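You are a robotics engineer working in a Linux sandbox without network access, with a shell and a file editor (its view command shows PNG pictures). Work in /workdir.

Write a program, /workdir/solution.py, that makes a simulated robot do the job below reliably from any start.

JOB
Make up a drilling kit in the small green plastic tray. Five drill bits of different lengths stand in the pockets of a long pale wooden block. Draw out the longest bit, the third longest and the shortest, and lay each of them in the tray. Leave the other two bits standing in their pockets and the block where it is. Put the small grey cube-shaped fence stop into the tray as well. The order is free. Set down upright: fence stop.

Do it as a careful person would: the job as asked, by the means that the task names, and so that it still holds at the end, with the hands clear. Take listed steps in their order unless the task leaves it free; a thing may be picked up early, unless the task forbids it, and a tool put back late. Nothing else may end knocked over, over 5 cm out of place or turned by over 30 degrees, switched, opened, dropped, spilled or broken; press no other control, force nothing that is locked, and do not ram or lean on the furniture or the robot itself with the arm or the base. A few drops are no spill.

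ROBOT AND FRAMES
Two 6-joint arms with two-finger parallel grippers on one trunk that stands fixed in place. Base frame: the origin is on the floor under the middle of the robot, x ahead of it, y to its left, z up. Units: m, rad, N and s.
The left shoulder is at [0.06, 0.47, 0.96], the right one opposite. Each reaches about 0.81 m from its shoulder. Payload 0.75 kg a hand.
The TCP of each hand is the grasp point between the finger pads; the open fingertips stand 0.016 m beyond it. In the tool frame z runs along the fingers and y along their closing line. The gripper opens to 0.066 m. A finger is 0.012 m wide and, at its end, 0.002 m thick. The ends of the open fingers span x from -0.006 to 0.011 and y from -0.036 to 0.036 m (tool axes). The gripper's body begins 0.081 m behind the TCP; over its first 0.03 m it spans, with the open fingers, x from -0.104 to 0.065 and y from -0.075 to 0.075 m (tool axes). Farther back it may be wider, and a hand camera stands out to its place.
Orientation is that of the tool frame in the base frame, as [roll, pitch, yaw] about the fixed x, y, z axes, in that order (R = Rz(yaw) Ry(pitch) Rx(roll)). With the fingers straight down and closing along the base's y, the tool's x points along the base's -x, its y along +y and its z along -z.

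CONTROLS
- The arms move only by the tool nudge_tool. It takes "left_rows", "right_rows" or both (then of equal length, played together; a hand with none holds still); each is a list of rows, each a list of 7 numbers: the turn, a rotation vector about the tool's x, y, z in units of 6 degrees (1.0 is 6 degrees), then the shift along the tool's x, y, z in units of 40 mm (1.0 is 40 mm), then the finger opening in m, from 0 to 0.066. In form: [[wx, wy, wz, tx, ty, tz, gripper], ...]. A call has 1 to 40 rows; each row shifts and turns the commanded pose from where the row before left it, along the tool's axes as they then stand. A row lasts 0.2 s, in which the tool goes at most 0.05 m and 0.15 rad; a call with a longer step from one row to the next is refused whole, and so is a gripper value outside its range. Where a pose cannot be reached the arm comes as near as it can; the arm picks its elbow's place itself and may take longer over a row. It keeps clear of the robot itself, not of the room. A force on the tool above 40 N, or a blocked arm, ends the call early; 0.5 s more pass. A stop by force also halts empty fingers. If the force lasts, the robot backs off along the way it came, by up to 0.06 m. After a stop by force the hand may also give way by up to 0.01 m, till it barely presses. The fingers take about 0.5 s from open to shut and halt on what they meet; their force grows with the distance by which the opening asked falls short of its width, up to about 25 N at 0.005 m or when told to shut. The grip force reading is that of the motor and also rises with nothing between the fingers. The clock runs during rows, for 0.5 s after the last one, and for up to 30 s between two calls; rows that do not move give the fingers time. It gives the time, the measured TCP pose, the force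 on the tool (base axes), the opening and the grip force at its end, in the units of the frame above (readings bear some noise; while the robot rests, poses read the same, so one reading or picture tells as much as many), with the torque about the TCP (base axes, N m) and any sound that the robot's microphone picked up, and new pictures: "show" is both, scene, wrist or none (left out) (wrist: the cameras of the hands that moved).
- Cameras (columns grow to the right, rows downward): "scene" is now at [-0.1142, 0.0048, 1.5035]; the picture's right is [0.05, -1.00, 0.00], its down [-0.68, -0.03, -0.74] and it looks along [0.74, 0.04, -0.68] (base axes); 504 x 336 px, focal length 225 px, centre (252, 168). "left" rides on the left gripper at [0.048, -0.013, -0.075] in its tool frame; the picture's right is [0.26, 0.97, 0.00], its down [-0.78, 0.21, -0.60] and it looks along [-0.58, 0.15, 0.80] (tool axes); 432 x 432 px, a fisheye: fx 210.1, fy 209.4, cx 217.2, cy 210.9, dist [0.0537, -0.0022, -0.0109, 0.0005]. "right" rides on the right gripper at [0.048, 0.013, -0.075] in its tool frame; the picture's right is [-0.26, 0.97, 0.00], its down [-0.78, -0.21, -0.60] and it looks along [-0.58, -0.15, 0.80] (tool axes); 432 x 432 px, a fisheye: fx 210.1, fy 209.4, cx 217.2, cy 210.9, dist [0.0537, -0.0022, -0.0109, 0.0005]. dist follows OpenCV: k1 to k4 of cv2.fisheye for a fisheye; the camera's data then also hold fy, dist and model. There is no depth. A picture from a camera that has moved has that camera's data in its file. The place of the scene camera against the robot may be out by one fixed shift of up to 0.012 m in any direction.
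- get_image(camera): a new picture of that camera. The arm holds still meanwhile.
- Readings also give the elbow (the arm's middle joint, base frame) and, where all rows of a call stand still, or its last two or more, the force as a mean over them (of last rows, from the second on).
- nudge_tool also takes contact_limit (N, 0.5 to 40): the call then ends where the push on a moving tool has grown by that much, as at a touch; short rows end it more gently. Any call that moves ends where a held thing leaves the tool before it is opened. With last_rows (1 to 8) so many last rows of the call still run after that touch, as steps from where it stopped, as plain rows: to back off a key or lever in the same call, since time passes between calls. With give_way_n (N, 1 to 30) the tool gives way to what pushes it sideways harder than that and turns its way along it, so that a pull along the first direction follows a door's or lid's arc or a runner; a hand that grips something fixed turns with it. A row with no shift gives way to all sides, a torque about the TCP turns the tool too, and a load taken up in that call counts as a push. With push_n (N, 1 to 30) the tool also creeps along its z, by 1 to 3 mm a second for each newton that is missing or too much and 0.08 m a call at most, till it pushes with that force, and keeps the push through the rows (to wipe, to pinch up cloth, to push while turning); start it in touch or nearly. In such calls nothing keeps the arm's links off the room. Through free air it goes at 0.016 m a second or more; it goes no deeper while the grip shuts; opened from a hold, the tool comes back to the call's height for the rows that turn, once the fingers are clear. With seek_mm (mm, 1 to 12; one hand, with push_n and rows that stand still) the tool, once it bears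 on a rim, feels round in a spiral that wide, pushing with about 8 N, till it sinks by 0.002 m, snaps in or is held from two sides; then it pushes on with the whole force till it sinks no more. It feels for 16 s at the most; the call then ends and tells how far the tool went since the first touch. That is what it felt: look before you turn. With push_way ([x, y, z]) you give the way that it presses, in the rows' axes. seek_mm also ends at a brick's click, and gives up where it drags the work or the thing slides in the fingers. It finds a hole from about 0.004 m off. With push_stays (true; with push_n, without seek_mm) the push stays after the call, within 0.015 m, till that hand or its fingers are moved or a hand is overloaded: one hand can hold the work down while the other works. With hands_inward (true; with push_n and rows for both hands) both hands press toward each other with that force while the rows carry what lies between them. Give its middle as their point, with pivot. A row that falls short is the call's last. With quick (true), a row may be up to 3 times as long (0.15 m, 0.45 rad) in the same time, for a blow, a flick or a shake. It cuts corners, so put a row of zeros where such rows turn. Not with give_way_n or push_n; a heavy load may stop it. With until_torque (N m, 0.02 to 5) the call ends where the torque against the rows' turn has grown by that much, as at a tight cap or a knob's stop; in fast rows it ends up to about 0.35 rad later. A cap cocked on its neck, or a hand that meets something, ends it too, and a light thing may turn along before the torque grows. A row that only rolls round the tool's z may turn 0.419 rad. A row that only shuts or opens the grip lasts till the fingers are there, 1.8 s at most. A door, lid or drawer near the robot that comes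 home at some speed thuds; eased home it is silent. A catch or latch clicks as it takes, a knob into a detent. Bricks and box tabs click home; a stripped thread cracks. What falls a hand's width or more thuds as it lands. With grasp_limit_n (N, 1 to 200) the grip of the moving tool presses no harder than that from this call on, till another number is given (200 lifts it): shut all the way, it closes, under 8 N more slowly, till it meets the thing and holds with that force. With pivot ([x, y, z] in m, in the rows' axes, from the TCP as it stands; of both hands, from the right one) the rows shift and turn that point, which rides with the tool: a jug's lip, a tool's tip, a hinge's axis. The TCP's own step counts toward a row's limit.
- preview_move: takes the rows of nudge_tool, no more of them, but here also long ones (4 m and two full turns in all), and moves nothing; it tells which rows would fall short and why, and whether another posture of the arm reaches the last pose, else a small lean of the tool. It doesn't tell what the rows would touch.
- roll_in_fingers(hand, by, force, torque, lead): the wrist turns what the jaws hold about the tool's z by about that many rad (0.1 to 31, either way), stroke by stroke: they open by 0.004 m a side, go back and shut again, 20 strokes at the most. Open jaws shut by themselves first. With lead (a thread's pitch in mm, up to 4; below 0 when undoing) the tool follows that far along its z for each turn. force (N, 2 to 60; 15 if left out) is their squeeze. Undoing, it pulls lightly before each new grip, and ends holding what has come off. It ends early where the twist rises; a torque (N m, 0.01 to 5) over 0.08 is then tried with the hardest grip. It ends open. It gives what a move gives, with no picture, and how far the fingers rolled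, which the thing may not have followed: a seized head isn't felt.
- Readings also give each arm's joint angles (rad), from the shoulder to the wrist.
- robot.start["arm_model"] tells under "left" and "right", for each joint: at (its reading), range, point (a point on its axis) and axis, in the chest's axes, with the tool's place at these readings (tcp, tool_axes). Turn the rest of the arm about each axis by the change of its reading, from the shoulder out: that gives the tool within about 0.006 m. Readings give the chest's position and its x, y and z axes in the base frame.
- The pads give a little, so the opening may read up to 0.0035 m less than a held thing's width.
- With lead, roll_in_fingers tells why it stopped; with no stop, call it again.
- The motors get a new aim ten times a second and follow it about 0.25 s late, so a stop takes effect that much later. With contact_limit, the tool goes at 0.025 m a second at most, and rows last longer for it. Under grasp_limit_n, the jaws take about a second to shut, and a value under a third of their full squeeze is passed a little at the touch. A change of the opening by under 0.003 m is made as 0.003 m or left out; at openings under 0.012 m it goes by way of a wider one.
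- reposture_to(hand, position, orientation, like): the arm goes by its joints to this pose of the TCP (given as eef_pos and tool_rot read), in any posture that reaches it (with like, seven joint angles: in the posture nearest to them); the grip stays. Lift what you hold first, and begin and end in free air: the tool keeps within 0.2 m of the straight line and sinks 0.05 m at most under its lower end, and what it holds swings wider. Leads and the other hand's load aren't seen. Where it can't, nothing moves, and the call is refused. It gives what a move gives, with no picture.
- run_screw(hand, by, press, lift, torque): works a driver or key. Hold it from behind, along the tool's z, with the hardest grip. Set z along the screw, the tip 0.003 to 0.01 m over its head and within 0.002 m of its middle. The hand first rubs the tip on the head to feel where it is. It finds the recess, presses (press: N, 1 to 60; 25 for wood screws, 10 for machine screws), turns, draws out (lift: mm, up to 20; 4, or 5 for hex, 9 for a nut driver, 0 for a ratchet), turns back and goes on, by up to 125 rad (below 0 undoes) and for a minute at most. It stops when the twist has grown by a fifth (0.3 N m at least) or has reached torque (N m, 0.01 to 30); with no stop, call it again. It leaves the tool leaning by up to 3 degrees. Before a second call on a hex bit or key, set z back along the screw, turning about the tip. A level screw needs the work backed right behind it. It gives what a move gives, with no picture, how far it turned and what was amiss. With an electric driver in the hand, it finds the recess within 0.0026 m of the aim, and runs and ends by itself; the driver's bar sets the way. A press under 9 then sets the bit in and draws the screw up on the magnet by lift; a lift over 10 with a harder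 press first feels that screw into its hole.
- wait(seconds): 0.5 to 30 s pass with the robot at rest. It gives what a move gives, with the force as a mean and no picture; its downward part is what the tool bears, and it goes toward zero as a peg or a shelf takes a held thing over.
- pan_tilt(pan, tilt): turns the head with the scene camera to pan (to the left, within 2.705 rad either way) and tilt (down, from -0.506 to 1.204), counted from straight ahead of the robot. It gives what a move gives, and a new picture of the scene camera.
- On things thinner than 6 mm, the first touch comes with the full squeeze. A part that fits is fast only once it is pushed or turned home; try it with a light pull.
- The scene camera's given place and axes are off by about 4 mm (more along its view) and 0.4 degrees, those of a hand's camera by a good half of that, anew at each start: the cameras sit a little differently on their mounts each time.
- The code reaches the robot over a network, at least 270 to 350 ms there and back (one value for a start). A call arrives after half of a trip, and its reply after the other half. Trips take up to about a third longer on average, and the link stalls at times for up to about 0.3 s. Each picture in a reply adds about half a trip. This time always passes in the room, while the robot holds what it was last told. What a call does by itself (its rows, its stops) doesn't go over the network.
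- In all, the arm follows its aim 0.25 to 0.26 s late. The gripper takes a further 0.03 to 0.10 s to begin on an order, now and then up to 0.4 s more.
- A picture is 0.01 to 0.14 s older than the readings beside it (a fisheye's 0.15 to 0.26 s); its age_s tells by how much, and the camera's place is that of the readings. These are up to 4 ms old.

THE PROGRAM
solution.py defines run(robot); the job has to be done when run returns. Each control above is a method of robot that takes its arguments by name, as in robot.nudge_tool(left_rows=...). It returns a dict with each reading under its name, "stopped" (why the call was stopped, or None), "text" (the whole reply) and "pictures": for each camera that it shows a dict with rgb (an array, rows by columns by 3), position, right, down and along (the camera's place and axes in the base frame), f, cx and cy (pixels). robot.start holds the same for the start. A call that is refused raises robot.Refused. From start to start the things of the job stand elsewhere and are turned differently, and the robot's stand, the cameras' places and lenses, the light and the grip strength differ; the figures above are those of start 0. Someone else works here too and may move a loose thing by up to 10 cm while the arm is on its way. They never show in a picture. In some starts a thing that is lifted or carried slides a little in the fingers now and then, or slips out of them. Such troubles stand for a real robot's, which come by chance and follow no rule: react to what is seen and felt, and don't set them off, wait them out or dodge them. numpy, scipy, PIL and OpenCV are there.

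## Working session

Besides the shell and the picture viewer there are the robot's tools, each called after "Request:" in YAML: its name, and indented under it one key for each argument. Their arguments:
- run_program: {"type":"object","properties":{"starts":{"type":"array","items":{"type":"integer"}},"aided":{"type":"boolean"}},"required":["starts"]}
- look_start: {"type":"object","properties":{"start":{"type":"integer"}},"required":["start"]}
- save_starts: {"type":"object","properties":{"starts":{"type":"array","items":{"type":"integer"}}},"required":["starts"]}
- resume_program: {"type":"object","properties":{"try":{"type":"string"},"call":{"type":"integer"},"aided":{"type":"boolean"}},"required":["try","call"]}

Start 0 reads:
time: 0.0
left_eef_pos: [0.3379, 0.7066, 1.074]
left_tool_rot: [-3.117, -0.028, -3.142]
left_ft_force: [0.7, 0.1, -0.2]
left_wrist_torque: [0.06, -0.05, 0.04]
left_finger_gap: 0.0659
left_finger_force: 0.1
left_joint angles: [-0.705, 0.045, 0.0, 1.47, 0.0, 1.665, -0.705]
left_elbow: [0.1161, 0.5169, 1.2568]
right_eef_pos: [0.2628, -0.1228, 1.0831]
right_tool_rot: [-3.131, -0.003, -3.14]
right_ft_force: [1.2, 1.2, -0.4]
right_wrist_torque: [0.02, -0.05, 0.0]
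right_finger_gap: 0.0659
right_finger_force: 0.1
right_joint angles: [1.042, 0.161, 0.0, 1.29, -0.002, 1.703, 1.04]
right_elbow: [0.114, -0.378, 1.2469]
chest position: [-0.0, -0.0001, 0.9599]
chest axes: [[1.0, 0.0, 0.0], [0.0, 1.0, 0.0], [0.0, 0.0, 1.0]]
head pan, tilt: [0.051, 0.744]
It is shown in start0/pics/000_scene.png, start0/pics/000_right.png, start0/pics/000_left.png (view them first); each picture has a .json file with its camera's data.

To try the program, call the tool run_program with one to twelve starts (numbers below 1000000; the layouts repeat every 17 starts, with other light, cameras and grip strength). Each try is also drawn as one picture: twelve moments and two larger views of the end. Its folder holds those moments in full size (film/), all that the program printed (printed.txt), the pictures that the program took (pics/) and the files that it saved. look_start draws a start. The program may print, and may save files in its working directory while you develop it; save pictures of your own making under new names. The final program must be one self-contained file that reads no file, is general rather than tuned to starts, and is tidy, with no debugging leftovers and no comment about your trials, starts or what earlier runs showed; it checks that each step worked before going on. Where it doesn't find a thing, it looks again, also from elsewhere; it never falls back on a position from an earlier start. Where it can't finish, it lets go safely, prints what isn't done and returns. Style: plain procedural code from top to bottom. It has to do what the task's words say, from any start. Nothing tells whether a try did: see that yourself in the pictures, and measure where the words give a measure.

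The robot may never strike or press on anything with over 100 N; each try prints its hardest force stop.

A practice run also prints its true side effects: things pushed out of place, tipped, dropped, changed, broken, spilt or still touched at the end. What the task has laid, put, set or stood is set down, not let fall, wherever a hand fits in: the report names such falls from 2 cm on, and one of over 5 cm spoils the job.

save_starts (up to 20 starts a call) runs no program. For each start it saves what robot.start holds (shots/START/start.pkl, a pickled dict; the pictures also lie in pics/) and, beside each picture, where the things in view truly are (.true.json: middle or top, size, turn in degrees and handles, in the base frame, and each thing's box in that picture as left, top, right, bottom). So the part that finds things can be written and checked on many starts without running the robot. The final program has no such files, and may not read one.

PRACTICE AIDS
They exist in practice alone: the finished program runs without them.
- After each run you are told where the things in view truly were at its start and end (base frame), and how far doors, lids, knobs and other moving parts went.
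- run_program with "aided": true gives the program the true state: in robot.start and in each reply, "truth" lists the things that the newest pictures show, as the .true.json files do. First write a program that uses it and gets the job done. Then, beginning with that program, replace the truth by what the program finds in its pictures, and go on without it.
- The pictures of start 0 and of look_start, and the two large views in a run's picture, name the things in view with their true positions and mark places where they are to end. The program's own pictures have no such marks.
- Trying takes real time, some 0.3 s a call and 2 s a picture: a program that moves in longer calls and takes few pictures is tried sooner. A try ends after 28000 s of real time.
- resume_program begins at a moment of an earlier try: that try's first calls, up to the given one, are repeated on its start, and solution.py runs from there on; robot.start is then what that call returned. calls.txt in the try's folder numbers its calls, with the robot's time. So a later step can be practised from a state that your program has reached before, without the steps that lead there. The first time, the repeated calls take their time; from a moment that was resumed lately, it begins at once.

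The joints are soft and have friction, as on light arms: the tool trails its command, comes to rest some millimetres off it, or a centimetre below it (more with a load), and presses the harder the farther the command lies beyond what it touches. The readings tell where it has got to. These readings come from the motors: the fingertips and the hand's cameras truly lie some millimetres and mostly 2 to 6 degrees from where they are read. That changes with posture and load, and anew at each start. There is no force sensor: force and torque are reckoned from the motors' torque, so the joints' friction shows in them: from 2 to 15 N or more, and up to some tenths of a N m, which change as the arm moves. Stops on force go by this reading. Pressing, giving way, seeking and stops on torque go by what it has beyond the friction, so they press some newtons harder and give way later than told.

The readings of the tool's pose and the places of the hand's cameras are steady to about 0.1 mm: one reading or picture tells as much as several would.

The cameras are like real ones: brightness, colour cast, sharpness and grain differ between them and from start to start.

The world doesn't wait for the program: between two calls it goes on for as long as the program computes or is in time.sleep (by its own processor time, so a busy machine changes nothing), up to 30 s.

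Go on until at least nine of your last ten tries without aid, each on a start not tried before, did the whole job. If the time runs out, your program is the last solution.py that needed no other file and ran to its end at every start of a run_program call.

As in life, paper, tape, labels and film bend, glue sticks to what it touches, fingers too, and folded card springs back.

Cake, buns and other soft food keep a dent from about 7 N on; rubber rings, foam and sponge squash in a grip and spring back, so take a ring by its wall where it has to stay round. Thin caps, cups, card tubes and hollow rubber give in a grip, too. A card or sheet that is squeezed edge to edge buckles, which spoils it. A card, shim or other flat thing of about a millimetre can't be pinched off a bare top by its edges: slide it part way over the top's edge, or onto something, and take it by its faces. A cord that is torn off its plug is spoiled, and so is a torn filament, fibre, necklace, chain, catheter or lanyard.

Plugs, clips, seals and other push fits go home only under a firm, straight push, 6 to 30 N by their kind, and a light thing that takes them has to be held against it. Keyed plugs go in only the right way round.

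```bash
cd /workdir; ls -laR . | head -50; cat start0/pics/*.json; nproc; python3 -c "import numpy, scipy, cv2, sys; print(sys.version, numpy.__version__, scipy.__version__, cv2.__version__)"
```

```text
.:
total 16
drwxr-xr-x  4 agent agent 4096 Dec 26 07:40 .
drwxr-xr-x 22 root  root  4096 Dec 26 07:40 ..
drwxr-xr-x  2 agent agent 4096 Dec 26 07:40 pics
drwxr-xr-x  3 agent agent 4096 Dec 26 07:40 start0

./pics:
total 8
drwxr-xr-x 2 agent agent 4096 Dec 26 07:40 .
drwxr-xr-x 4 agent agent 4096 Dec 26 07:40 ..

./start0:
total 12
drwxr-xr-x 3 agent agent 4096 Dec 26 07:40 .
drwxr-xr-x 4 agent agent 4096 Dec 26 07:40 ..
drwxr-xr-x 2 agent agent 4096 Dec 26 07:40 pics

./start0/pics:
total 864
drwxr-xr-x 2 agent agent   4096 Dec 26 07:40 .
drwxr-xr-x 3 agent agent   4096 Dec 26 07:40 ..
-rw-r--r-- 1 agent agent    275 Jan  1  1970 000_left.json
-rw-r--r-- 1 agent agent 270820 Jan  1  1970 000_left.png
-rw-r--r-- 1 agent agent    277 Jan  1  1970 000_right.json
-rw-r--r-- 1 agent agent 269814 Jan  1  1970 000_right.png
-rw-r--r-- 1 agent agent    199 Jan  1  1970 000_scene.json
-rw-r--r-- 1 agent agent 316066 Jan  1  1970 000_scene.png
{"position": [0.2928, 0.6946, 1.1512], "right": [-0.2579, 0.9661, -0.0171], "down": [0.7925, 0.2215, 0.5682], "along": [0.5527, 0.133, -0.8227], "f": 210.1, "cx": 217.2, "cy": 210.9, "fy": 209.4, "dist": [0.0537, -0.0022, -0.0109, 0.0005], "model": "fisheye", "age_s": 0.243}{"position": [0.2156, -0.1086, 1.1576], "right": [0.2534, 0.9672, -0.0124], "down": [0.7793, -0.1966, 0.5949], "along": [0.5731, -0.1605, -0.8037], "f": 210.1, "cx": 217.2, "cy": 210.9, "fy": 209.4, "dist": [0.0537, -0.0022, -0.0109, 0.0005], "model": "fisheye", "age_s": 0.24}{"position": [-0.1142, 0.0048, 1.5035], "right": [0.0512, -0.9987, 0.0], "down": [-0.6757, -0.0346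, -0.7364], "along": [0.7354, 0.0377, -0.6765], "f": 224.9, "cx": 252.0, "cy": 168.0, "age_s": 0.049}2
3.13.15 (main, Aug  5 2026, 12:25:43) [GCC 15.3.0] 2.3.5 1.16.1 4.12.0
```

View /workdir/start0/pics/000_scene.png

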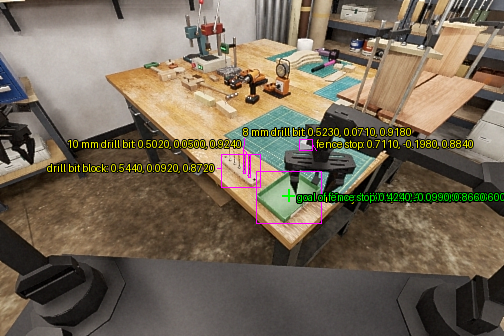

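View /workdir/start0/pics/000_right.png

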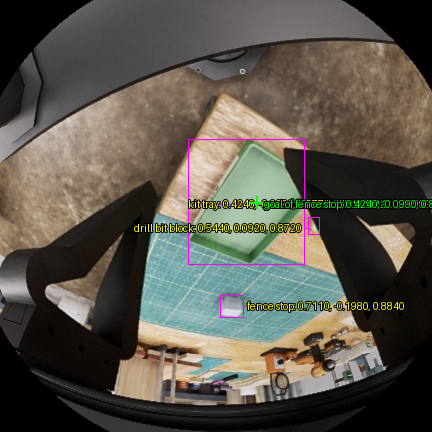

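View /workdir/start0/pics/000_left.png

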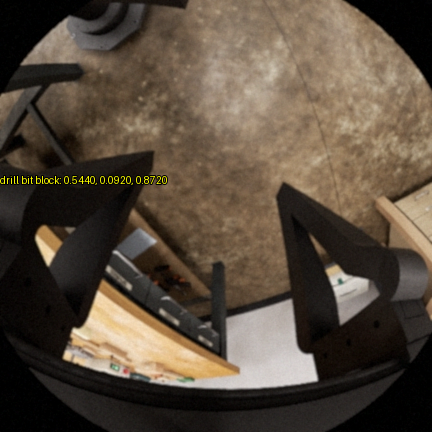

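Request:
save_starts:
  starts: [0,1,2,3,4,5,6,7,8,9,10,11,12,13,14,15,16]

```text
shots/0: start.pkl, pics/000_scene.true.json, pics/000_right.true.json, pics/000_left.true.json
shots/1: start.pkl, pics/000_scene.true.json, pics/000_right.true.json, pics/000_left.true.json
shots/2: start.pkl, pics/000_scene.true.json, pics/000_right.true.json, pics/000_left.true.json
shots/3: start.pkl, pics/000_scene.true.json, pics/000_right.true.json, pics/000_left.true.json
shots/4: start.pkl, pics/000_scene.true.json, pics/000_right.true.json, pics/000_left.true.json
shots/5: start.pkl, pics/000_scene.true.json, pics/000_right.true.json, pics/000_left.true.json
shots/6: start.pkl, pics/000_scene.true.json, pics/000_right.true.json, pics/000_left.true.json
shots/7: start.pkl, pics/000_scene.true.json, pics/000_right.true.json, pics/000_left.true.json
shots/8: start.pkl, pics/000_scene.true.json, pics/000_right.true.json, pics/000_left.true.json
shots/9: start.pkl, pics/000_scene.true.json, pics/000_right.true.json, pics/000_left.true.json
shots/10: start.pkl, pics/000_scene.true.json, pics/000_right.true.json, pics/000_left.true.json
shots/11: start.pkl, pics/000_scene.true.json, pics/000_right.true.json, pics/000_left.true.json
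shots/12: start.pkl, pics/000_scene.true.json, pics/000_right.true.json, pics/000_left.true.json
shots/13: start.pkl, pics/000_scene.true.json, pics/000_right.true.json, pics/000_left.true.json
shots/14: start.pkl, pics/000_scene.true.json, pics/000_right.true.json, pics/000_left.true.json
shots/15: start.pkl, pics/000_scene.true.json, pics/000_right.true.json, pics/000_left.true.json
shots/16: start.pkl, pics/000_scene.true.json, pics/000_right.true.json, pics/000_left.true.json
```

```bash
cd /workdir; ls shots/0 shots/0/pics; cat shots/0/pics/000_scene.true.json; echo; cat shots/0/pics/000_right.true.json; python3 -c "
import pickle
s=pickle.load(open('shots/0/start.pkl','rb'))
for k,v in s.items():
    if k=='pictures':
        for c,p in v.items(): print(c,{a:(b if a!='rgb' else b.shape) for a,b in p.items()})
    else: print(k,repr(v))
"
```

```text
shots/0:
pics
start.pkl

shots/0/pics:
000_left.json
000_left.png
000_left.true.json
000_right.json
000_right.png
000_right.true.json
000_scene.json
000_scene.png
000_scene.true.json
{"time_s": 0.0, "things": [{"name": "10 mm drill bit", "centre": [0.502, 0.05, 0.924], "size": [0.01, 0.01, 0.12], "yaw": -135.0, "tilt": 0, "foot_top_z": [0.864, 0.984], "box": [248, 155, 250, 177]}, {"name": "kit tray", "top": [0.424, -0.099, 0.866], "size": [0.188, 0.128], "yaw": -45.0}, {"name": "fence stop", "centre": [0.711, -0.198, 0.884], "size": [0.05, 0.042, 0.042], "yaw": 57.0, "tilt": 0, "foot_top_z": [0.863, 0.905], "box": [299, 139, 312, 150]}, {"name": "kit tray", "centre": [0.424, -0.099, 0.877], "size": [0.2, 0.14, 0.03], "yaw": -45.0, "tilt": 1, "foot_top_z": [0.86, 0.893], "box": [256, 171, 321, 223]}, {"name": "8 mm drill bit", "centre": [0.523, 0.071, 0.918], "size": [0.009, 0.008, 0.108], "yaw": -135.0, "tilt": 0, "foot_top_z":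 [0.864, 0.972], "box": [243, 154, 245, 173]}, {"name": "drill bit block", "centre": [0.544, 0.092, 0.872], "size": [0.2, 0.05, 0.024], "yaw": -135.0, "tilt": 0, "foot_top_z": [0.86, 0.884], "box": [221, 154, 260, 187]}]}
{"time_s": 0.0, "things": [{"name": "10 mm drill bit", "centre": [0.502, 0.05, 0.924], "size": [0.01, 0.01, 0.12], "yaw": -135.0, "tilt": 0, "foot_top_z": [0.864, 0.984]}, {"name": "kit tray", "top": [0.424, -0.099, 0.866], "size": [0.188, 0.128], "yaw": -45.0}, {"name": "fence stop", "centre": [0.711, -0.198, 0.884], "size": [0.05, 0.042, 0.042], "yaw": 57.0, "tilt": 0, "foot_top_z": [0.863, 0.905], "box": [220, 295, 243, 317]}, {"name": "kit tray", "centre": [0.424, -0.099, 0.877], "size": [0.2, 0.14, 0.03], "yaw": -45.0, "tilt": 1, "foot_top_z": [0.86, 0.893], "box": [188, 139, 304, 264]}, {"name": "8 mm drill bit", "centre": [0.523, 0.071, 0.918], "size": [0.009, 0.008, 0.108], "yaw": -135.0, "tilt": 0, "foot_top_z": [0.864, 0.972]}, {"name": "drill bit block", "centre": [0.544, 0.092, 0.872], "size": [0.2, 0.05, 0.024], "yaw": -135.0, "tilt": 0, "foot_top_z": [0.86, 0.884], "box": [308, 217, 319, 234]}]}stopped None
text 'time: 0.0\nleft_eef_pos: [0.3379, 0.7066, 1.074]\nleft_tool_rot: [-3.117, -0.028, -3.142]\nleft_ft_force: [0.7, 0.1, -0.2]\nleft_wrist_torque: [0.06, -0.05, 0.04]\nleft_finger_gap: 0.0659\nleft_finger_force: 0.1\nleft_joint angles: [-0.705, 0.045, 0.0, 1.47, 0.0, 1.665, -0.705]\nleft_elbow: [0.1161, 0.5169, 1.2568]\nright_eef_pos: [0.2628, -0.1228, 1.0831]\nright_tool_rot: [-3.131, -0.003, -3.14]\nright_ft_force: [1.2, 1.2, -0.4]\nright_wrist_torque: [0.02, -0.05, 0.0]\nright_finger_gap: 0.0659\nright_finger_force: 0.1\nright_joint angles: [1.042, 0.161, 0.0, 1.29, -0.002, 1.703, 1.04]\nright_elbow: [0.114, -0.378, 1.2469]\nchest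 position: [-0.0, -0.0001, 0.9599]\nchest axes: [[1.0, 0.0, 0.0], [0.0, 1.0, 0.0], [0.0, 0.0, 1.0]]\nhead pan, tilt: [0.051, 0.744]'
time 0.0
left_eef_pos [0.3379, 0.7066, 1.074]
left_tool_rot [-3.117, -0.028, -3.142]
left_ft_force [0.7, 0.1, -0.2]
left_wrist_torque [0.06, -0.05, 0.04]
left_finger_gap 0.0659
left_finger_force 0.1
left_joint angles [-0.705, 0.045, 0.0, 1.47, 0.0, 1.665, -0.705]
left_elbow [0.1161, 0.5169, 1.2568]
right_eef_pos [0.2628, -0.1228, 1.0831]
right_tool_rot [-3.131, -0.003, -3.14]
right_ft_force [1.2, 1.2, -0.4]
right_wrist_torque [0.02, -0.05, 0.0]
right_finger_gap 0.0659
right_finger_force 0.1
right_joint angles [1.042, 0.161, 0.0, 1.29, -0.002, 1.703, 1.04]
right_elbow [0.114, -0.378, 1.2469]
chest position [-0.0, -0.0001, 0.9599]
chest axes [[1.0, 0.0, 0.0], [0.0, 1.0, 0.0], [0.0, 0.0, 1.0]]
head pan, tilt [0.051, 0.744]
scene {'position': array([-0.1142,  0.0048,  1.5035]), 'right': array([ 0.0512, -0.9987,  0.    ]), 'down': array([-0.6757, -0.0346, -0.7364]), 'along': array([ 0.7354,  0.0377, -0.6765]), 'f': 224.9, 'cx': 252.0, 'cy': 168.0, 'age_s': 0.049, 'rgb': (336, 504, 3)}
right {'position': array([ 0.2156, -0.1086,  1.1576]), 'right': array([ 0.2534,  0.9672, -0.0124]), 'down': array([ 0.7793, -0.1966,  0.5949]), 'along': array([ 0.5731, -0.1605, -0.8037]), 'f': 210.1, 'cx': 217.2, 'cy': 210.9, 'fy': 209.4, 'dist': array([ 0.0537, -0.0022, -0.0109,  0.0005]), 'model': 'fisheye', 'age_s': 0.24, 'rgb': (432, 432, 3)}
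left {'position': array([0.2928, 0.6946, 1.1512]), 'right': array([-0.2579,  0.9661, -0.0171]), 'down': array([0.7925, 0.2215, 0.5682]), 'along': array([ 0.5527,  0.133 , -0.8227]), 'f': 210.1, 'cx': 217.2, 'cy': 210.9, 'fy': 209.4, 'dist': array([ 0.0537, -0.0022, -0.0109,  0.0005]), 'model': 'fisheye', 'age_s': 0.243, 'rgb': (432, 432, 3)}
arm_model {'left': {'at': [-0.70546, 0.04503, 0.0, 1.47027, -0.00035, 1.6647, -0.70581], 'range': [[-3.05433, 3.05433], [-1.81514, 1.22173], [0.0, 0.0], [0.03491, 3.10669], [-3.05433, 3.05433], [-1.8326, 2.19911], [-3.05433, 3.05433]], 'point': [[0.06, 0.47, -0.048], [0.06, 0.47, 0.0], [0.06, 0.47, 0.0], [0.1156, 0.5173, 0.297], [0.2676, 0.6468, 0.3081], [0.3436, 0.7115, 0.3136], [0.3405, 0.709, 0.209]], 'axis': [[0.0, 0.0, -1.0], [-0.6484, 0.7613, 0.0], [0.0, 0.0, 0.0], [-0.6484, 0.7613, 0.0], [-0.7602, -0.6474, -0.0554], [-0.6484, 0.7613, 0.0004], [0.0295, 0.0247, 0.9993]], 'slides': [False, False, False, False, False, False, False], 'tcp': [0.3378, 0.7066, 0.114], 'tool_axes': [[-0.9996, -0.0001, 0.0288], [-0.0008, 0.9997, -0.0246], [-0.0287, -0.0247, -0.9993]]}, 'right': {'at': [1.04283, 0.16005, 0.0, 1.2898, -0.00105, 1.70362, 1.04057], 'range': [[-3.05433, 3.05433], [-1.81514, 1.22173], [0.0, 0.0], [0.03491, 3.10669], [-3.05433, 3.05433], [-1.8326, 2.19911], [-3.05433, 3.05433]], 'point': [[0.06, -0.47, -0.0481], [0.06, -0.47, 0.0], [0.06, -0.47, 0.0], [0.1137, -0.3779, 0.2867], [0.2137, -0.2064, 0.3108], [0.2638, -0.1207, 0.3229], [0.2632, -0.1218, 0.2181]], 'axis': [[0.0, 0.0, 1.0], [-0.8638, 0.5038, 0.0], [0.0, 0.0, 0.0], [-0.8638, 0.5038, 0.0], [0.5001, 0.8575, 0.1207], [-0.8637, 0.5039, -0.001], [-0.0051, -0.0107, -0.9999]], 'slides': [False, False, False, False, False, False, False], 'tcp': [0.2628, -0.1228, 0.1231], 'tool_axes':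 [[-1.0, -0.0012, 0.0043], [-0.0012, 0.9999, -0.0107], [-0.0043, -0.0107, -0.9999]]}}
```

```bash
cd /workdir; python3 -c "
import pickle,json,glob
for i in range(17):
    s=pickle.load(open(f'shots/{i}/start.pkl','rb'))
    print('---',i,'L',s['left_eef_pos'],'R',s['right_eef_pos'],s['head pan, tilt'],s['chest position'], s['pictures']['scene']['position'], s['pictures']['scene']['f'],s['pictures']['right']['f'])
    seen={}
    for f in glob.glob(f'shots/{i}/pics/*.true.json'):
        for t in json.load(open(f))['things']:
            if 'centre' in t: seen[t['name']]=t
    for n in sorted(seen):
        t=seen[n]; print('  ',n,t['centre'],t['size'],t['yaw'],t['tilt'],t['foot_top_z'])
"
mkdir -p my; python3 -c "
import cv2,numpy as np
ims=[cv2.imread(f'shots/{i}/pics/000_scene.png') for i in range(17)]
ims.append(ims[0]*0)
for k in range(2):
    sub=ims[9*k:9*k+9]
    cv2.imwrite(f'my/scenes{k}.png',np.vstack([np.hstack(sub[3*r:3*r+3]) for r in range(3)]))
"
```

```text
--- 0 L [0.3379, 0.7066, 1.074] R [0.2628, -0.1228, 1.0831] [0.051, 0.744] [-0.0, -0.0001, 0.9599] [-0.1142  0.0048  1.5035] 224.9 210.1
   10 mm drill bit [0.502, 0.05, 0.924] [0.01, 0.01, 0.12] -135.0 0 [0.864, 0.984]
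   8 mm drill bit [0.523, 0.071, 0.918] [0.009, 0.008, 0.108] -135.0 0 [0.864, 0.972]
   drill bit block [0.544, 0.092, 0.872] [0.2, 0.05, 0.024] -135.0 0 [0.86, 0.884]
   fence stop [0.711, -0.198, 0.884] [0.05, 0.042, 0.042] 57.0 0 [0.863, 0.905]
   kit tray [0.424, -0.099, 0.877] [0.2, 0.14, 0.03] -45.0 1 [0.86, 0.893]
--- 1 L [0.3431, 0.7004, 1.087] R [0.3099, -0.1716, 1.0915] [-0.201, 0.958] [0.0, 0.0001, 0.96] [-0.1288 -0.0159  1.4849] 222.7 210.1
   10 mm drill bit [0.502, 0.05, 0.924] [0.01, 0.01, 0.12] -135.0 0 [0.864, 0.984]
   6 mm drill bit [0.544, 0.092, 0.912] [0.009, 0.008, 0.096] -135.0 0 [0.864, 0.96]
   8 mm drill bit [0.523, 0.071, 0.918] [0.009, 0.008, 0.108] -135.0 0 [0.864, 0.972]
   drill bit block [0.544, 0.092, 0.872] [0.2, 0.05, 0.024] -135.0 0 [0.86, 0.884]
   fence stop [0.555, -0.269, 0.884] [0.05, 0.042, 0.042] 45.0 0 [0.863, 0.905]
   kit tray [0.424, -0.099, 0.877] [0.2, 0.14, 0.03] -45.0 1 [0.86, 0.893]
--- 2 L [0.3094, 0.7355, 1.0488] R [0.2776, -0.0822, 1.0816] [0.279, 0.654] [-0.0001, 0.0, 0.96] [-0.1136  0.0268  1.512 ] 189.3 210.1
   10 mm drill bit [0.573, 0.12, 0.924] [0.01, 0.01, 0.12] -135.0 0 [0.864, 0.984]
   fence stop [0.627, -0.211, 0.884] [0.05, 0.042, 0.042] -32.0 0 [0.863, 0.905]
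   kit tray [0.495, -0.028, 0.877] [0.2, 0.14, 0.03] -45.0 1 [0.86, 0.893]
--- 3 L [0.3478, 0.2329, 1.0926] R [0.2742, -0.0953, 1.0593] [-0.176, 0.831] [-0.0001, -0.0, 0.9602] [-0.1203 -0.0154  1.4956] 205.7 210.1
   10 mm drill bit [0.502, 0.12, 0.924] [0.01, 0.01, 0.12] -135.0 0 [0.864, 0.984]
   4 mm drill bit [0.587, 0.205, 0.906] [0.009, 0.008, 0.084] -135.0 0 [0.864, 0.948]
   5 mm drill bit [0.566, 0.184, 0.909] [0.009, 0.008, 0.09] -135.0 0 [0.864, 0.954]
   6 mm drill bit [0.544, 0.163, 0.912] [0.009, 0.008, 0.096] -135.0 0 [0.864, 0.96]
   8 mm drill bit [0.523, 0.141, 0.918] [0.009, 0.008, 0.108] -135.0 0 [0.864, 0.972]
   drill bit block [0.544, 0.163, 0.872] [0.2, 0.05, 0.024] -135.0 0 [0.86, 0.884]
   fence stop [0.53, -0.159, 0.884] [0.05, 0.042, 0.042] -6.0 0 [0.863, 0.905]
   kit tray [0.424, -0.028, 0.877] [0.2, 0.14, 0.03] -45.0 1 [0.86, 0.893]
--- 4 L [0.3588, 0.2158, 1.0604] R [0.2748, -0.0934, 1.0599] [-0.23, 0.756] [-0.0, 0.0, 0.96] [-0.1172 -0.0211  1.5025] 210.1 210.1
   10 mm drill bit [0.573, 0.12, 0.924] [0.01, 0.01, 0.12] -135.0 0 [0.864, 0.984]
   4 mm drill bit [0.658, 0.205, 0.906] [0.009, 0.008, 0.084] -135.0 0 [0.864, 0.948]
   5 mm drill bit [0.636, 0.184, 0.909] [0.009, 0.008, 0.09] -135.0 0 [0.864, 0.954]
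   6 mm drill bit [0.615, 0.163, 0.912] [0.009, 0.008, 0.096] -135.0 0 [0.864, 0.96]
   8 mm drill bit [0.594, 0.142, 0.918] [0.009, 0.008, 0.108] -135.0 0 [0.864, 0.972]
   drill bit block [0.615, 0.163, 0.872] [0.2, 0.05, 0.024] -135.0 0 [0.86, 0.884]
   fence stop [0.582, -0.165, 0.884] [0.05, 0.042, 0.042] -3.0 0 [0.863, 0.905]
   kit tray [0.495, -0.028, 0.877] [0.2, 0.14, 0.03] -45.0 1 [0.86, 0.893]
--- 5 L [0.2641, 0.1206, 1.1007] R [0.3553, -0.2206, 1.0605] [-0.274, 0.686] [-0.0, 0.0, 0.96] [-0.1148 -0.0259  1.509 ] 260.4 210.1
   10 mm drill bit [0.502, 0.05, 0.924] [0.01, 0.01, 0.12] -135.0 0 [0.864, 0.984]
   4 mm drill bit [0.587, 0.134, 0.906] [0.009, 0.008, 0.084] -135.0 0 [0.864, 0.948]
   5 mm drill bit [0.566, 0.113, 0.909] [0.009, 0.008, 0.09] -135.0 0 [0.864, 0.954]
   6 mm drill bit [0.544, 0.092, 0.912] [0.009, 0.008, 0.096] -135.0 0 [0.864, 0.96]
   8 mm drill bit [0.523, 0.071, 0.918] [0.009, 0.008, 0.108] -135.0 0 [0.864, 0.972]
   drill bit block [0.544, 0.092, 0.872] [0.2, 0.05, 0.024] -135.0 0 [0.86, 0.884]
   fence stop [0.583, -0.305, 0.884] [0.05, 0.042, 0.042] -52.0 0 [0.863, 0.905]
   kit tray [0.424, -0.099, 0.877] [0.2, 0.14, 0.03] -45.0 1 [0.86, 0.893]
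--- 6 L [0.3133, 0.1658, 1.0609] R [0.277, -0.0855, 1.0598] [0.143, 0.923] [0.0002, -0.0, 0.9598] [-0.1257  0.0117  1.4877] 197.7 210.1
   10 mm drill bit [0.467, 0.085, 0.924] [0.01, 0.01, 0.12] -135.0 0 [0.864, 0.984]
   4 mm drill bit [0.552, 0.17, 0.906] [0.009, 0.008, 0.084] -135.0 0 [0.864, 0.948]
   5 mm drill bit [0.53, 0.149, 0.909] [0.009, 0.008, 0.09] -135.0 0 [0.864, 0.954]
   6 mm drill bit [0.509, 0.127, 0.912] [0.009, 0.008, 0.096] -135.0 0 [0.864, 0.96]
   8 mm drill bit [0.488, 0.106, 0.918] [0.009, 0.008, 0.108] -135.0 0 [0.864, 0.972]
   drill bit block [0.509, 0.127, 0.872] [0.2, 0.05, 0.024] -135.0 0 [0.86, 0.884]
   fence stop [0.535, -0.165, 0.884] [0.05, 0.042, 0.042] 139.0 0 [0.863, 0.905]
   kit tray [0.389, -0.063, 0.877] [0.2, 0.14, 0.03] -45.0 1 [0.86, 0.893]
--- 7 L [0.3243, 0.7209, 1.0497] R [0.3135, -0.1649, 1.1101] [-0.091, 0.846] [0.0, -0.0, 0.96] [-0.1201 -0.0079  1.4943] 216.4 210.1
   10 mm drill bit [0.537, 0.085, 0.924] [0.01, 0.01, 0.12] -135.0 0 [0.864, 0.984]
   fence stop [0.608, -0.221, 0.884] [0.05, 0.042, 0.042] -29.0 0 [0.863, 0.905]
   kit tray [0.459, -0.063, 0.877] [0.2, 0.14, 0.03] -45.0 1 [0.86, 0.893]
--- 8 L [0.3494, 0.6913, 1.0472] R [0.2606, -0.1264, 1.1002] [-0.241, 0.733] [-0.0, 0.0001, 0.96] [-0.1162 -0.0223  1.5045] 193.3 210.1
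   10 mm drill bit [0.537, 0.014, 0.924] [0.01, 0.01, 0.12] -135.0 0 [0.864, 0.984]
   drill bit block [0.58, 0.057, 0.872] [0.2, 0.05, 0.024] -135.0 0 [0.86, 0.884]
   fence stop [0.658, -0.178, 0.884] [0.05, 0.042, 0.042] -105.0 0 [0.863, 0.905]
   kit tray [0.459, -0.134, 0.877] [0.2, 0.14, 0.03] -45.0 1 [0.86, 0.893]
--- 9 L [0.2641, 0.121, 1.1061] R [0.3131, -0.1652, 1.0927] [-0.019, 0.831] [-0.0001, 0.0, 0.9599] [-0.1189 -0.0017  1.4956] 196.7 210.1
   10 mm drill bit [0.467, 0.085, 0.924] [0.01, 0.01, 0.12] -135.0 0 [0.864, 0.984]
   4 mm drill bit [0.552, 0.17, 0.906] [0.009, 0.008, 0.084] -135.0 0 [0.864, 0.948]
   5 mm drill bit [0.53, 0.149, 0.909] [0.009, 0.008, 0.09] -135.0 0 [0.864, 0.954]
   6 mm drill bit [0.509, 0.127, 0.912] [0.009, 0.008, 0.096] -135.0 0 [0.864, 0.96]
   8 mm drill bit [0.488, 0.106, 0.918] [0.009, 0.008, 0.108] -135.0 0 [0.864, 0.972]
   drill bit block [0.509, 0.127, 0.872] [0.2, 0.05, 0.024] -135.0 0 [0.86, 0.884]
   fence stop [0.475, -0.226, 0.884] [0.05, 0.042, 0.042] -97.0 0 [0.863, 0.905]
   kit tray [0.389, -0.063, 0.877] [0.2, 0.14, 0.03] -45.0 1 [0.86, 0.893]
--- 10 L [0.2768, 0.0874, 1.06] R [0.2699, -0.106, 1.0605] [-0.166, 0.927] [-0.0002, 0.0, 0.9601] [-0.1262 -0.0136  1.4874] 249.6 210.1
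   10 mm drill bit [0.573, 0.05, 0.924] [0.01, 0.01, 0.12] -135.0 0 [0.864, 0.984]
   4 mm drill bit [0.658, 0.134, 0.906] [0.009, 0.008, 0.084] -135.0 0 [0.864, 0.948]
   5 mm drill bit [0.636, 0.113, 0.909] [0.009, 0.008, 0.09] -135.0 0 [0.864, 0.954]
   6 mm drill bit [0.615, 0.092, 0.912] [0.009, 0.008, 0.096] -135.0 0 [0.864, 0.96]
   8 mm drill bit [0.594, 0.071, 0.918] [0.009, 0.008, 0.108] -135.0 0 [0.864, 0.972]
   drill bit block [0.615, 0.092, 0.872] [0.2, 0.05, 0.024] -135.0 0 [0.86, 0.884]
   fence stop [0.593, -0.247, 0.884] [0.05, 0.042, 0.042] -11.0 0 [0.863, 0.905]
   kit tray [0.495, -0.099, 0.877] [0.2, 0.14, 0.03] -45.0 1 [0.86, 0.893]
--- 11 L [0.3337, 0.7122, 1.0872] R [0.3131, -0.1663, 1.0601] [-0.159, 0.674] [0.0002, 0.0, 0.96] [-0.1119 -0.0152  1.5102] 255.5 210.1
   10 mm drill bit [0.502, 0.05, 0.924] [0.01, 0.01, 0.12] -135.0 0 [0.864, 0.984]
   5 mm drill bit [0.566, 0.113, 0.909] [0.009, 0.008, 0.09] -135.0 0 [0.864, 0.954]
   6 mm drill bit [0.544, 0.092, 0.912] [0.009, 0.008, 0.096] -135.0 0 [0.864, 0.96]
   8 mm drill bit [0.523, 0.071, 0.918] [0.009, 0.008, 0.108] -135.0 0 [0.864, 0.972]
   drill bit block [0.544, 0.092, 0.872] [0.2, 0.05, 0.024] -135.0 0 [0.86, 0.884]
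   fence stop [0.664, -0.124, 0.884] [0.05, 0.042, 0.042] -25.0 0 [0.863, 0.905]
   kit tray [0.424, -0.099, 0.877] [0.2, 0.14, 0.03] -45.0 1 [0.86, 0.893]
--- 12 L [0.2742, 0.0952, 1.0593] R [0.3136, -0.1651, 1.1011] [-0.234, 0.833] [0.0, 0.0, 0.96] [-0.1214 -0.0203  1.4955] 190.4 210.1
   10 mm drill bit [0.467, 0.014, 0.924] [0.01, 0.01, 0.12] -135.0 0 [0.864, 0.984]
   4 mm drill bit [0.552, 0.099, 0.906] [0.009, 0.008, 0.084] -135.0 0 [0.864, 0.948]
   5 mm drill bit [0.53, 0.078, 0.909] [0.009, 0.008, 0.09] -135.0 0 [0.864, 0.954]
   6 mm drill bit [0.509, 0.057, 0.912] [0.009, 0.008, 0.096] -135.0 0 [0.864, 0.96]
   8 mm drill bit [0.488, 0.035, 0.918] [0.009, 0.008, 0.108] -135.0 0 [0.864, 0.972]
   drill bit block [0.509, 0.057, 0.872] [0.2, 0.05, 0.024] -135.0 0 [0.86, 0.884]
   fence stop [0.67, -0.139, 0.884] [0.05, 0.042, 0.042] 126.0 0 [0.863, 0.905]
   kit tray [0.389, -0.134, 0.877] [0.2, 0.14, 0.03] -45.0 1 [0.86, 0.893]
--- 13 L [0.2644, 0.1202, 1.0878] R [0.2694, -0.1065, 1.0985] [0.255, 0.707] [0.0001, 0.0001, 0.96] [-0.1153  0.0238  1.507 ] 240.9 210.1
   10 mm drill bit [0.608, 0.085, 0.924] [0.01, 0.01, 0.12] -135.0 0 [0.864, 0.984]
   4 mm drill bit [0.693, 0.17, 0.906] [0.009, 0.008, 0.084] -135.0 0 [0.864, 0.948]
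   6 mm drill bit [0.651, 0.127, 0.912] [0.009, 0.008, 0.096] -135.0 0 [0.864, 0.96]
   8 mm drill bit [0.629, 0.106, 0.918] [0.009, 0.008, 0.108] -135.0 0 [0.864, 0.972]
   drill bit block [0.651, 0.127, 0.872] [0.2, 0.05, 0.024] -135.0 0 [0.86, 0.884]
   fence stop [0.66, -0.146, 0.884] [0.05, 0.042, 0.042] 147.0 0 [0.863, 0.905]
   kit tray [0.53, -0.063, 0.877] [0.2, 0.14, 0.03] -45.0 1 [0.86, 0.893]
--- 14 L [0.3224, 0.1473, 1.0607] R [0.3208, -0.1491, 1.06] [-0.241, 0.742] [-0.0, -0.0, 0.96] [-0.1167 -0.0222  1.5036] 225.7 210.1
   10 mm drill bit [0.573, 0.05, 0.924] [0.01, 0.01, 0.12] -135.0 0 [0.864, 0.984]
   4 mm drill bit [0.658, 0.134, 0.906] [0.009, 0.008, 0.084] -135.0 0 [0.864, 0.948]
   5 mm drill bit [0.636, 0.113, 0.909] [0.009, 0.008, 0.09] -135.0 0 [0.864, 0.954]
   6 mm drill bit [0.615, 0.092, 0.912] [0.009, 0.008, 0.096] -135.0 0 [0.864, 0.96]
   8 mm drill bit [0.594, 0.071, 0.918] [0.009, 0.008, 0.108] -135.0 0 [0.864, 0.972]
   drill bit block [0.615, 0.092, 0.872] [0.2, 0.05, 0.024] -135.0 0 [0.86, 0.884]
   fence stop [0.614, -0.201, 0.884] [0.05, 0.042, 0.042] -55.0 0 [0.863, 0.905]
   kit tray [0.495, -0.099, 0.877] [0.2, 0.14, 0.03] -45.0 1 [0.86, 0.893]
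--- 15 L [0.3096, 0.1738, 1.1251] R [0.2765, -0.0876, 1.0594] [-0.199, 0.911] [0.0001, 0.0001, 0.9598] [-0.1257 -0.0164  1.4887] 222.1 210.1
   10 mm drill bit [0.502, 0.12, 0.924] [0.01, 0.01, 0.12] -135.0 0 [0.864, 0.984]
   4 mm drill bit [0.587, 0.205, 0.906] [0.009, 0.008, 0.084] -135.0 0 [0.864, 0.948]
   5 mm drill bit [0.566, 0.184, 0.909] [0.009, 0.008, 0.09] -135.0 0 [0.864, 0.954]
   6 mm drill bit [0.544, 0.163, 0.912] [0.009, 0.008, 0.096] -135.0 0 [0.864, 0.96]
   8 mm drill bit [0.523, 0.142, 0.918] [0.009, 0.008, 0.108] -135.0 0 [0.864, 0.972]
   drill bit block [0.544, 0.163, 0.872] [0.2, 0.05, 0.024] -135.0 0 [0.86, 0.884]
   fence stop [0.575, -0.131, 0.884] [0.05, 0.042, 0.042] 154.0 0 [0.863, 0.905]
   kit tray [0.424, -0.028, 0.877] [0.2, 0.14, 0.03] -45.0 1 [0.86, 0.893]
--- 16 L [0.2679, 0.1129, 1.1136] R [0.3145, -0.1623, 1.0601] [-0.096, 0.737] [-0.0001, -0.0001, 0.9601] [-0.1141 -0.009   1.5042] 214.1 210.1
   10 mm drill bit [0.573, 0.05, 0.924] [0.01, 0.01, 0.12] -135.0 0 [0.864, 0.984]
   4 mm drill bit [0.658, 0.134, 0.906] [0.009, 0.008, 0.084] -135.0 0 [0.864, 0.948]
   5 mm drill bit [0.636, 0.113, 0.909] [0.009, 0.008, 0.09] -135.0 0 [0.864, 0.954]
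   6 mm drill bit [0.615, 0.092, 0.912] [0.009, 0.008, 0.096] -135.0 0 [0.864, 0.96]
   8 mm drill bit [0.594, 0.071, 0.918] [0.009, 0.008, 0.108] -135.0 0 [0.864, 0.972]
   drill bit block [0.615, 0.092, 0.872] [0.2, 0.05, 0.024] -135.0 0 [0.86, 0.884]
   fence stop [0.635, -0.158, 0.884] [0.05, 0.042, 0.042] -47.0 0 [0.863, 0.905]
   kit tray [0.495, -0.099, 0.877] [0.2, 0.14, 0.03] -45.0 1 [0.86, 0.893]
```

View /workdir/my/scenes0.png

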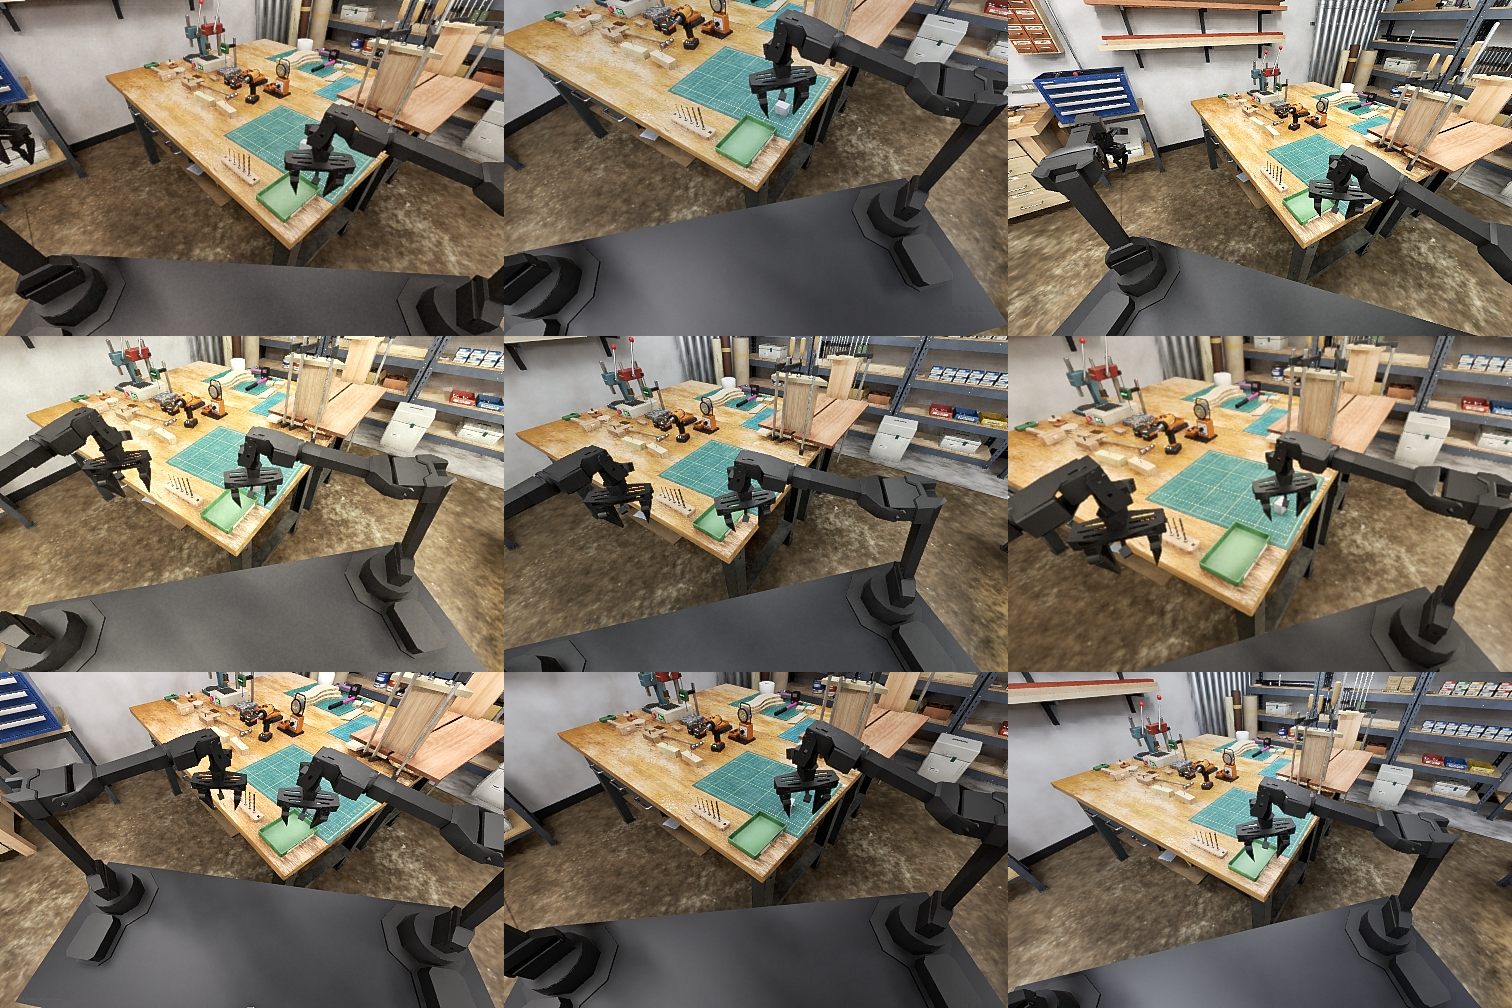

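View /workdir/my/scenes1.png

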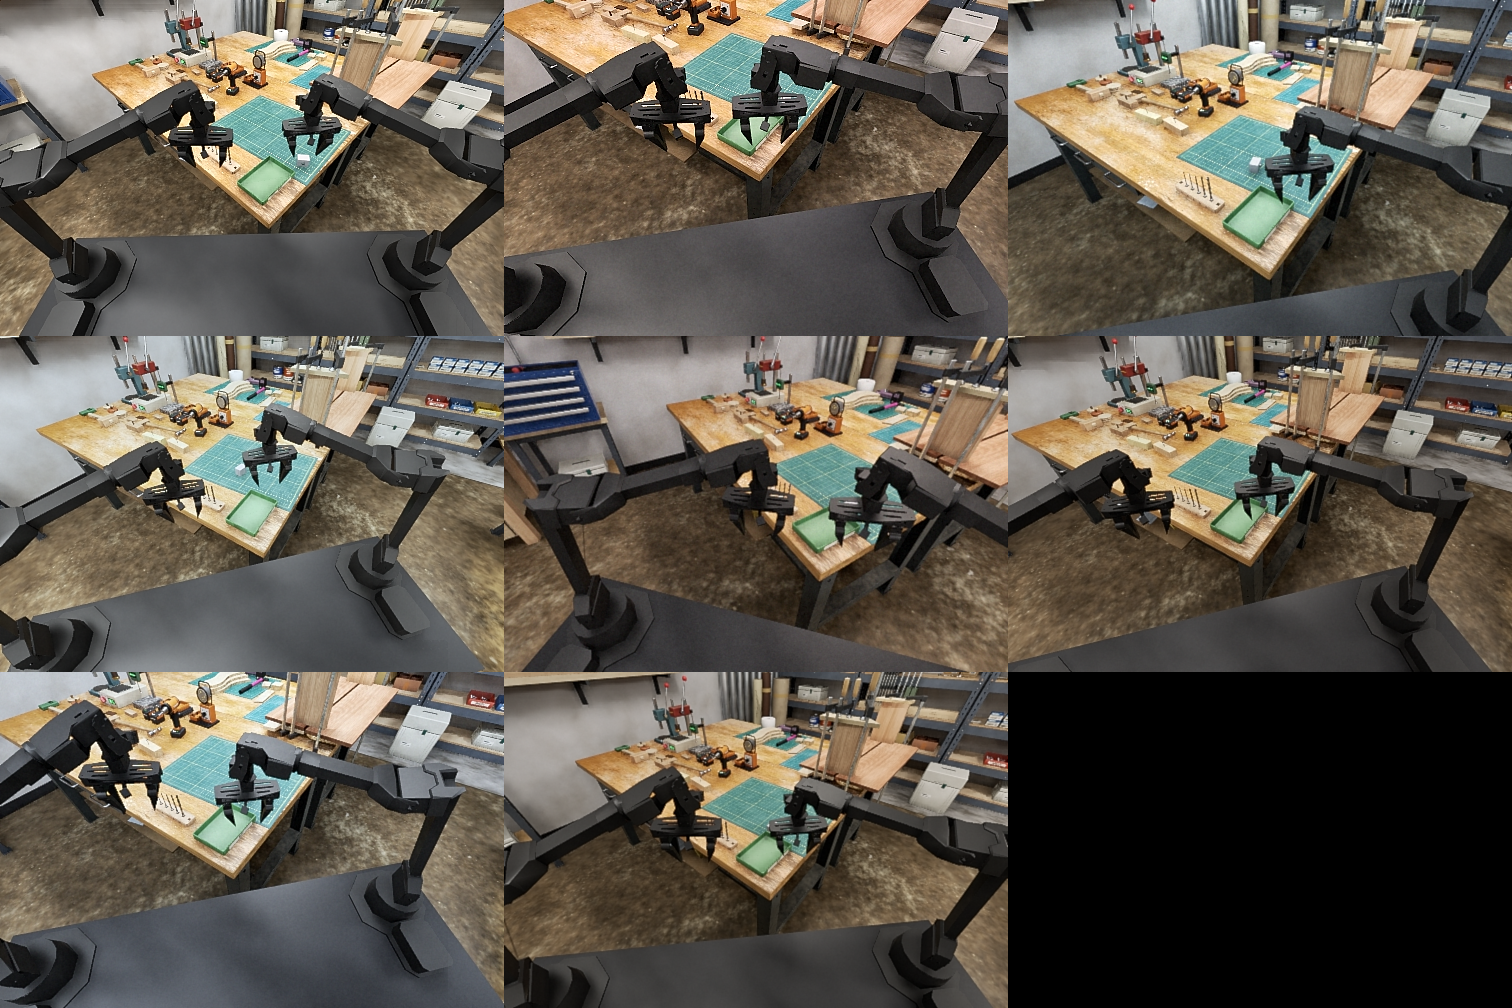

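```bash
cd /workdir; python3 -c "
import cv2,numpy as np
a=cv2.imread('shots/11/pics/000_scene.png')[130:290,140:350]
cv2.imwrite('my/z1.png',cv2.resize(a,None,fx=6,fy=6,interpolation=cv2.INTER_CUBIC))
ims=[cv2.imread(f'shots/{i}/pics/000_left.png') for i in [3,4,5,6,9,10,12,14,15]]
cv2.imwrite('my/lefts.png',np.vstack([np.hstack(ims[3*r:3*r+3]) for r in range(3)]))
ims=[cv2.imread(f'shots/{i}/pics/000_right.png') for i in [1,2,3,4,5,6,9,10,12]]
cv2.imwrite('my/rights.png',np.vstack([np.hstack(ims[3*r:3*r+3]) for r in range(3)]))
"
```

```text
(no output)
```

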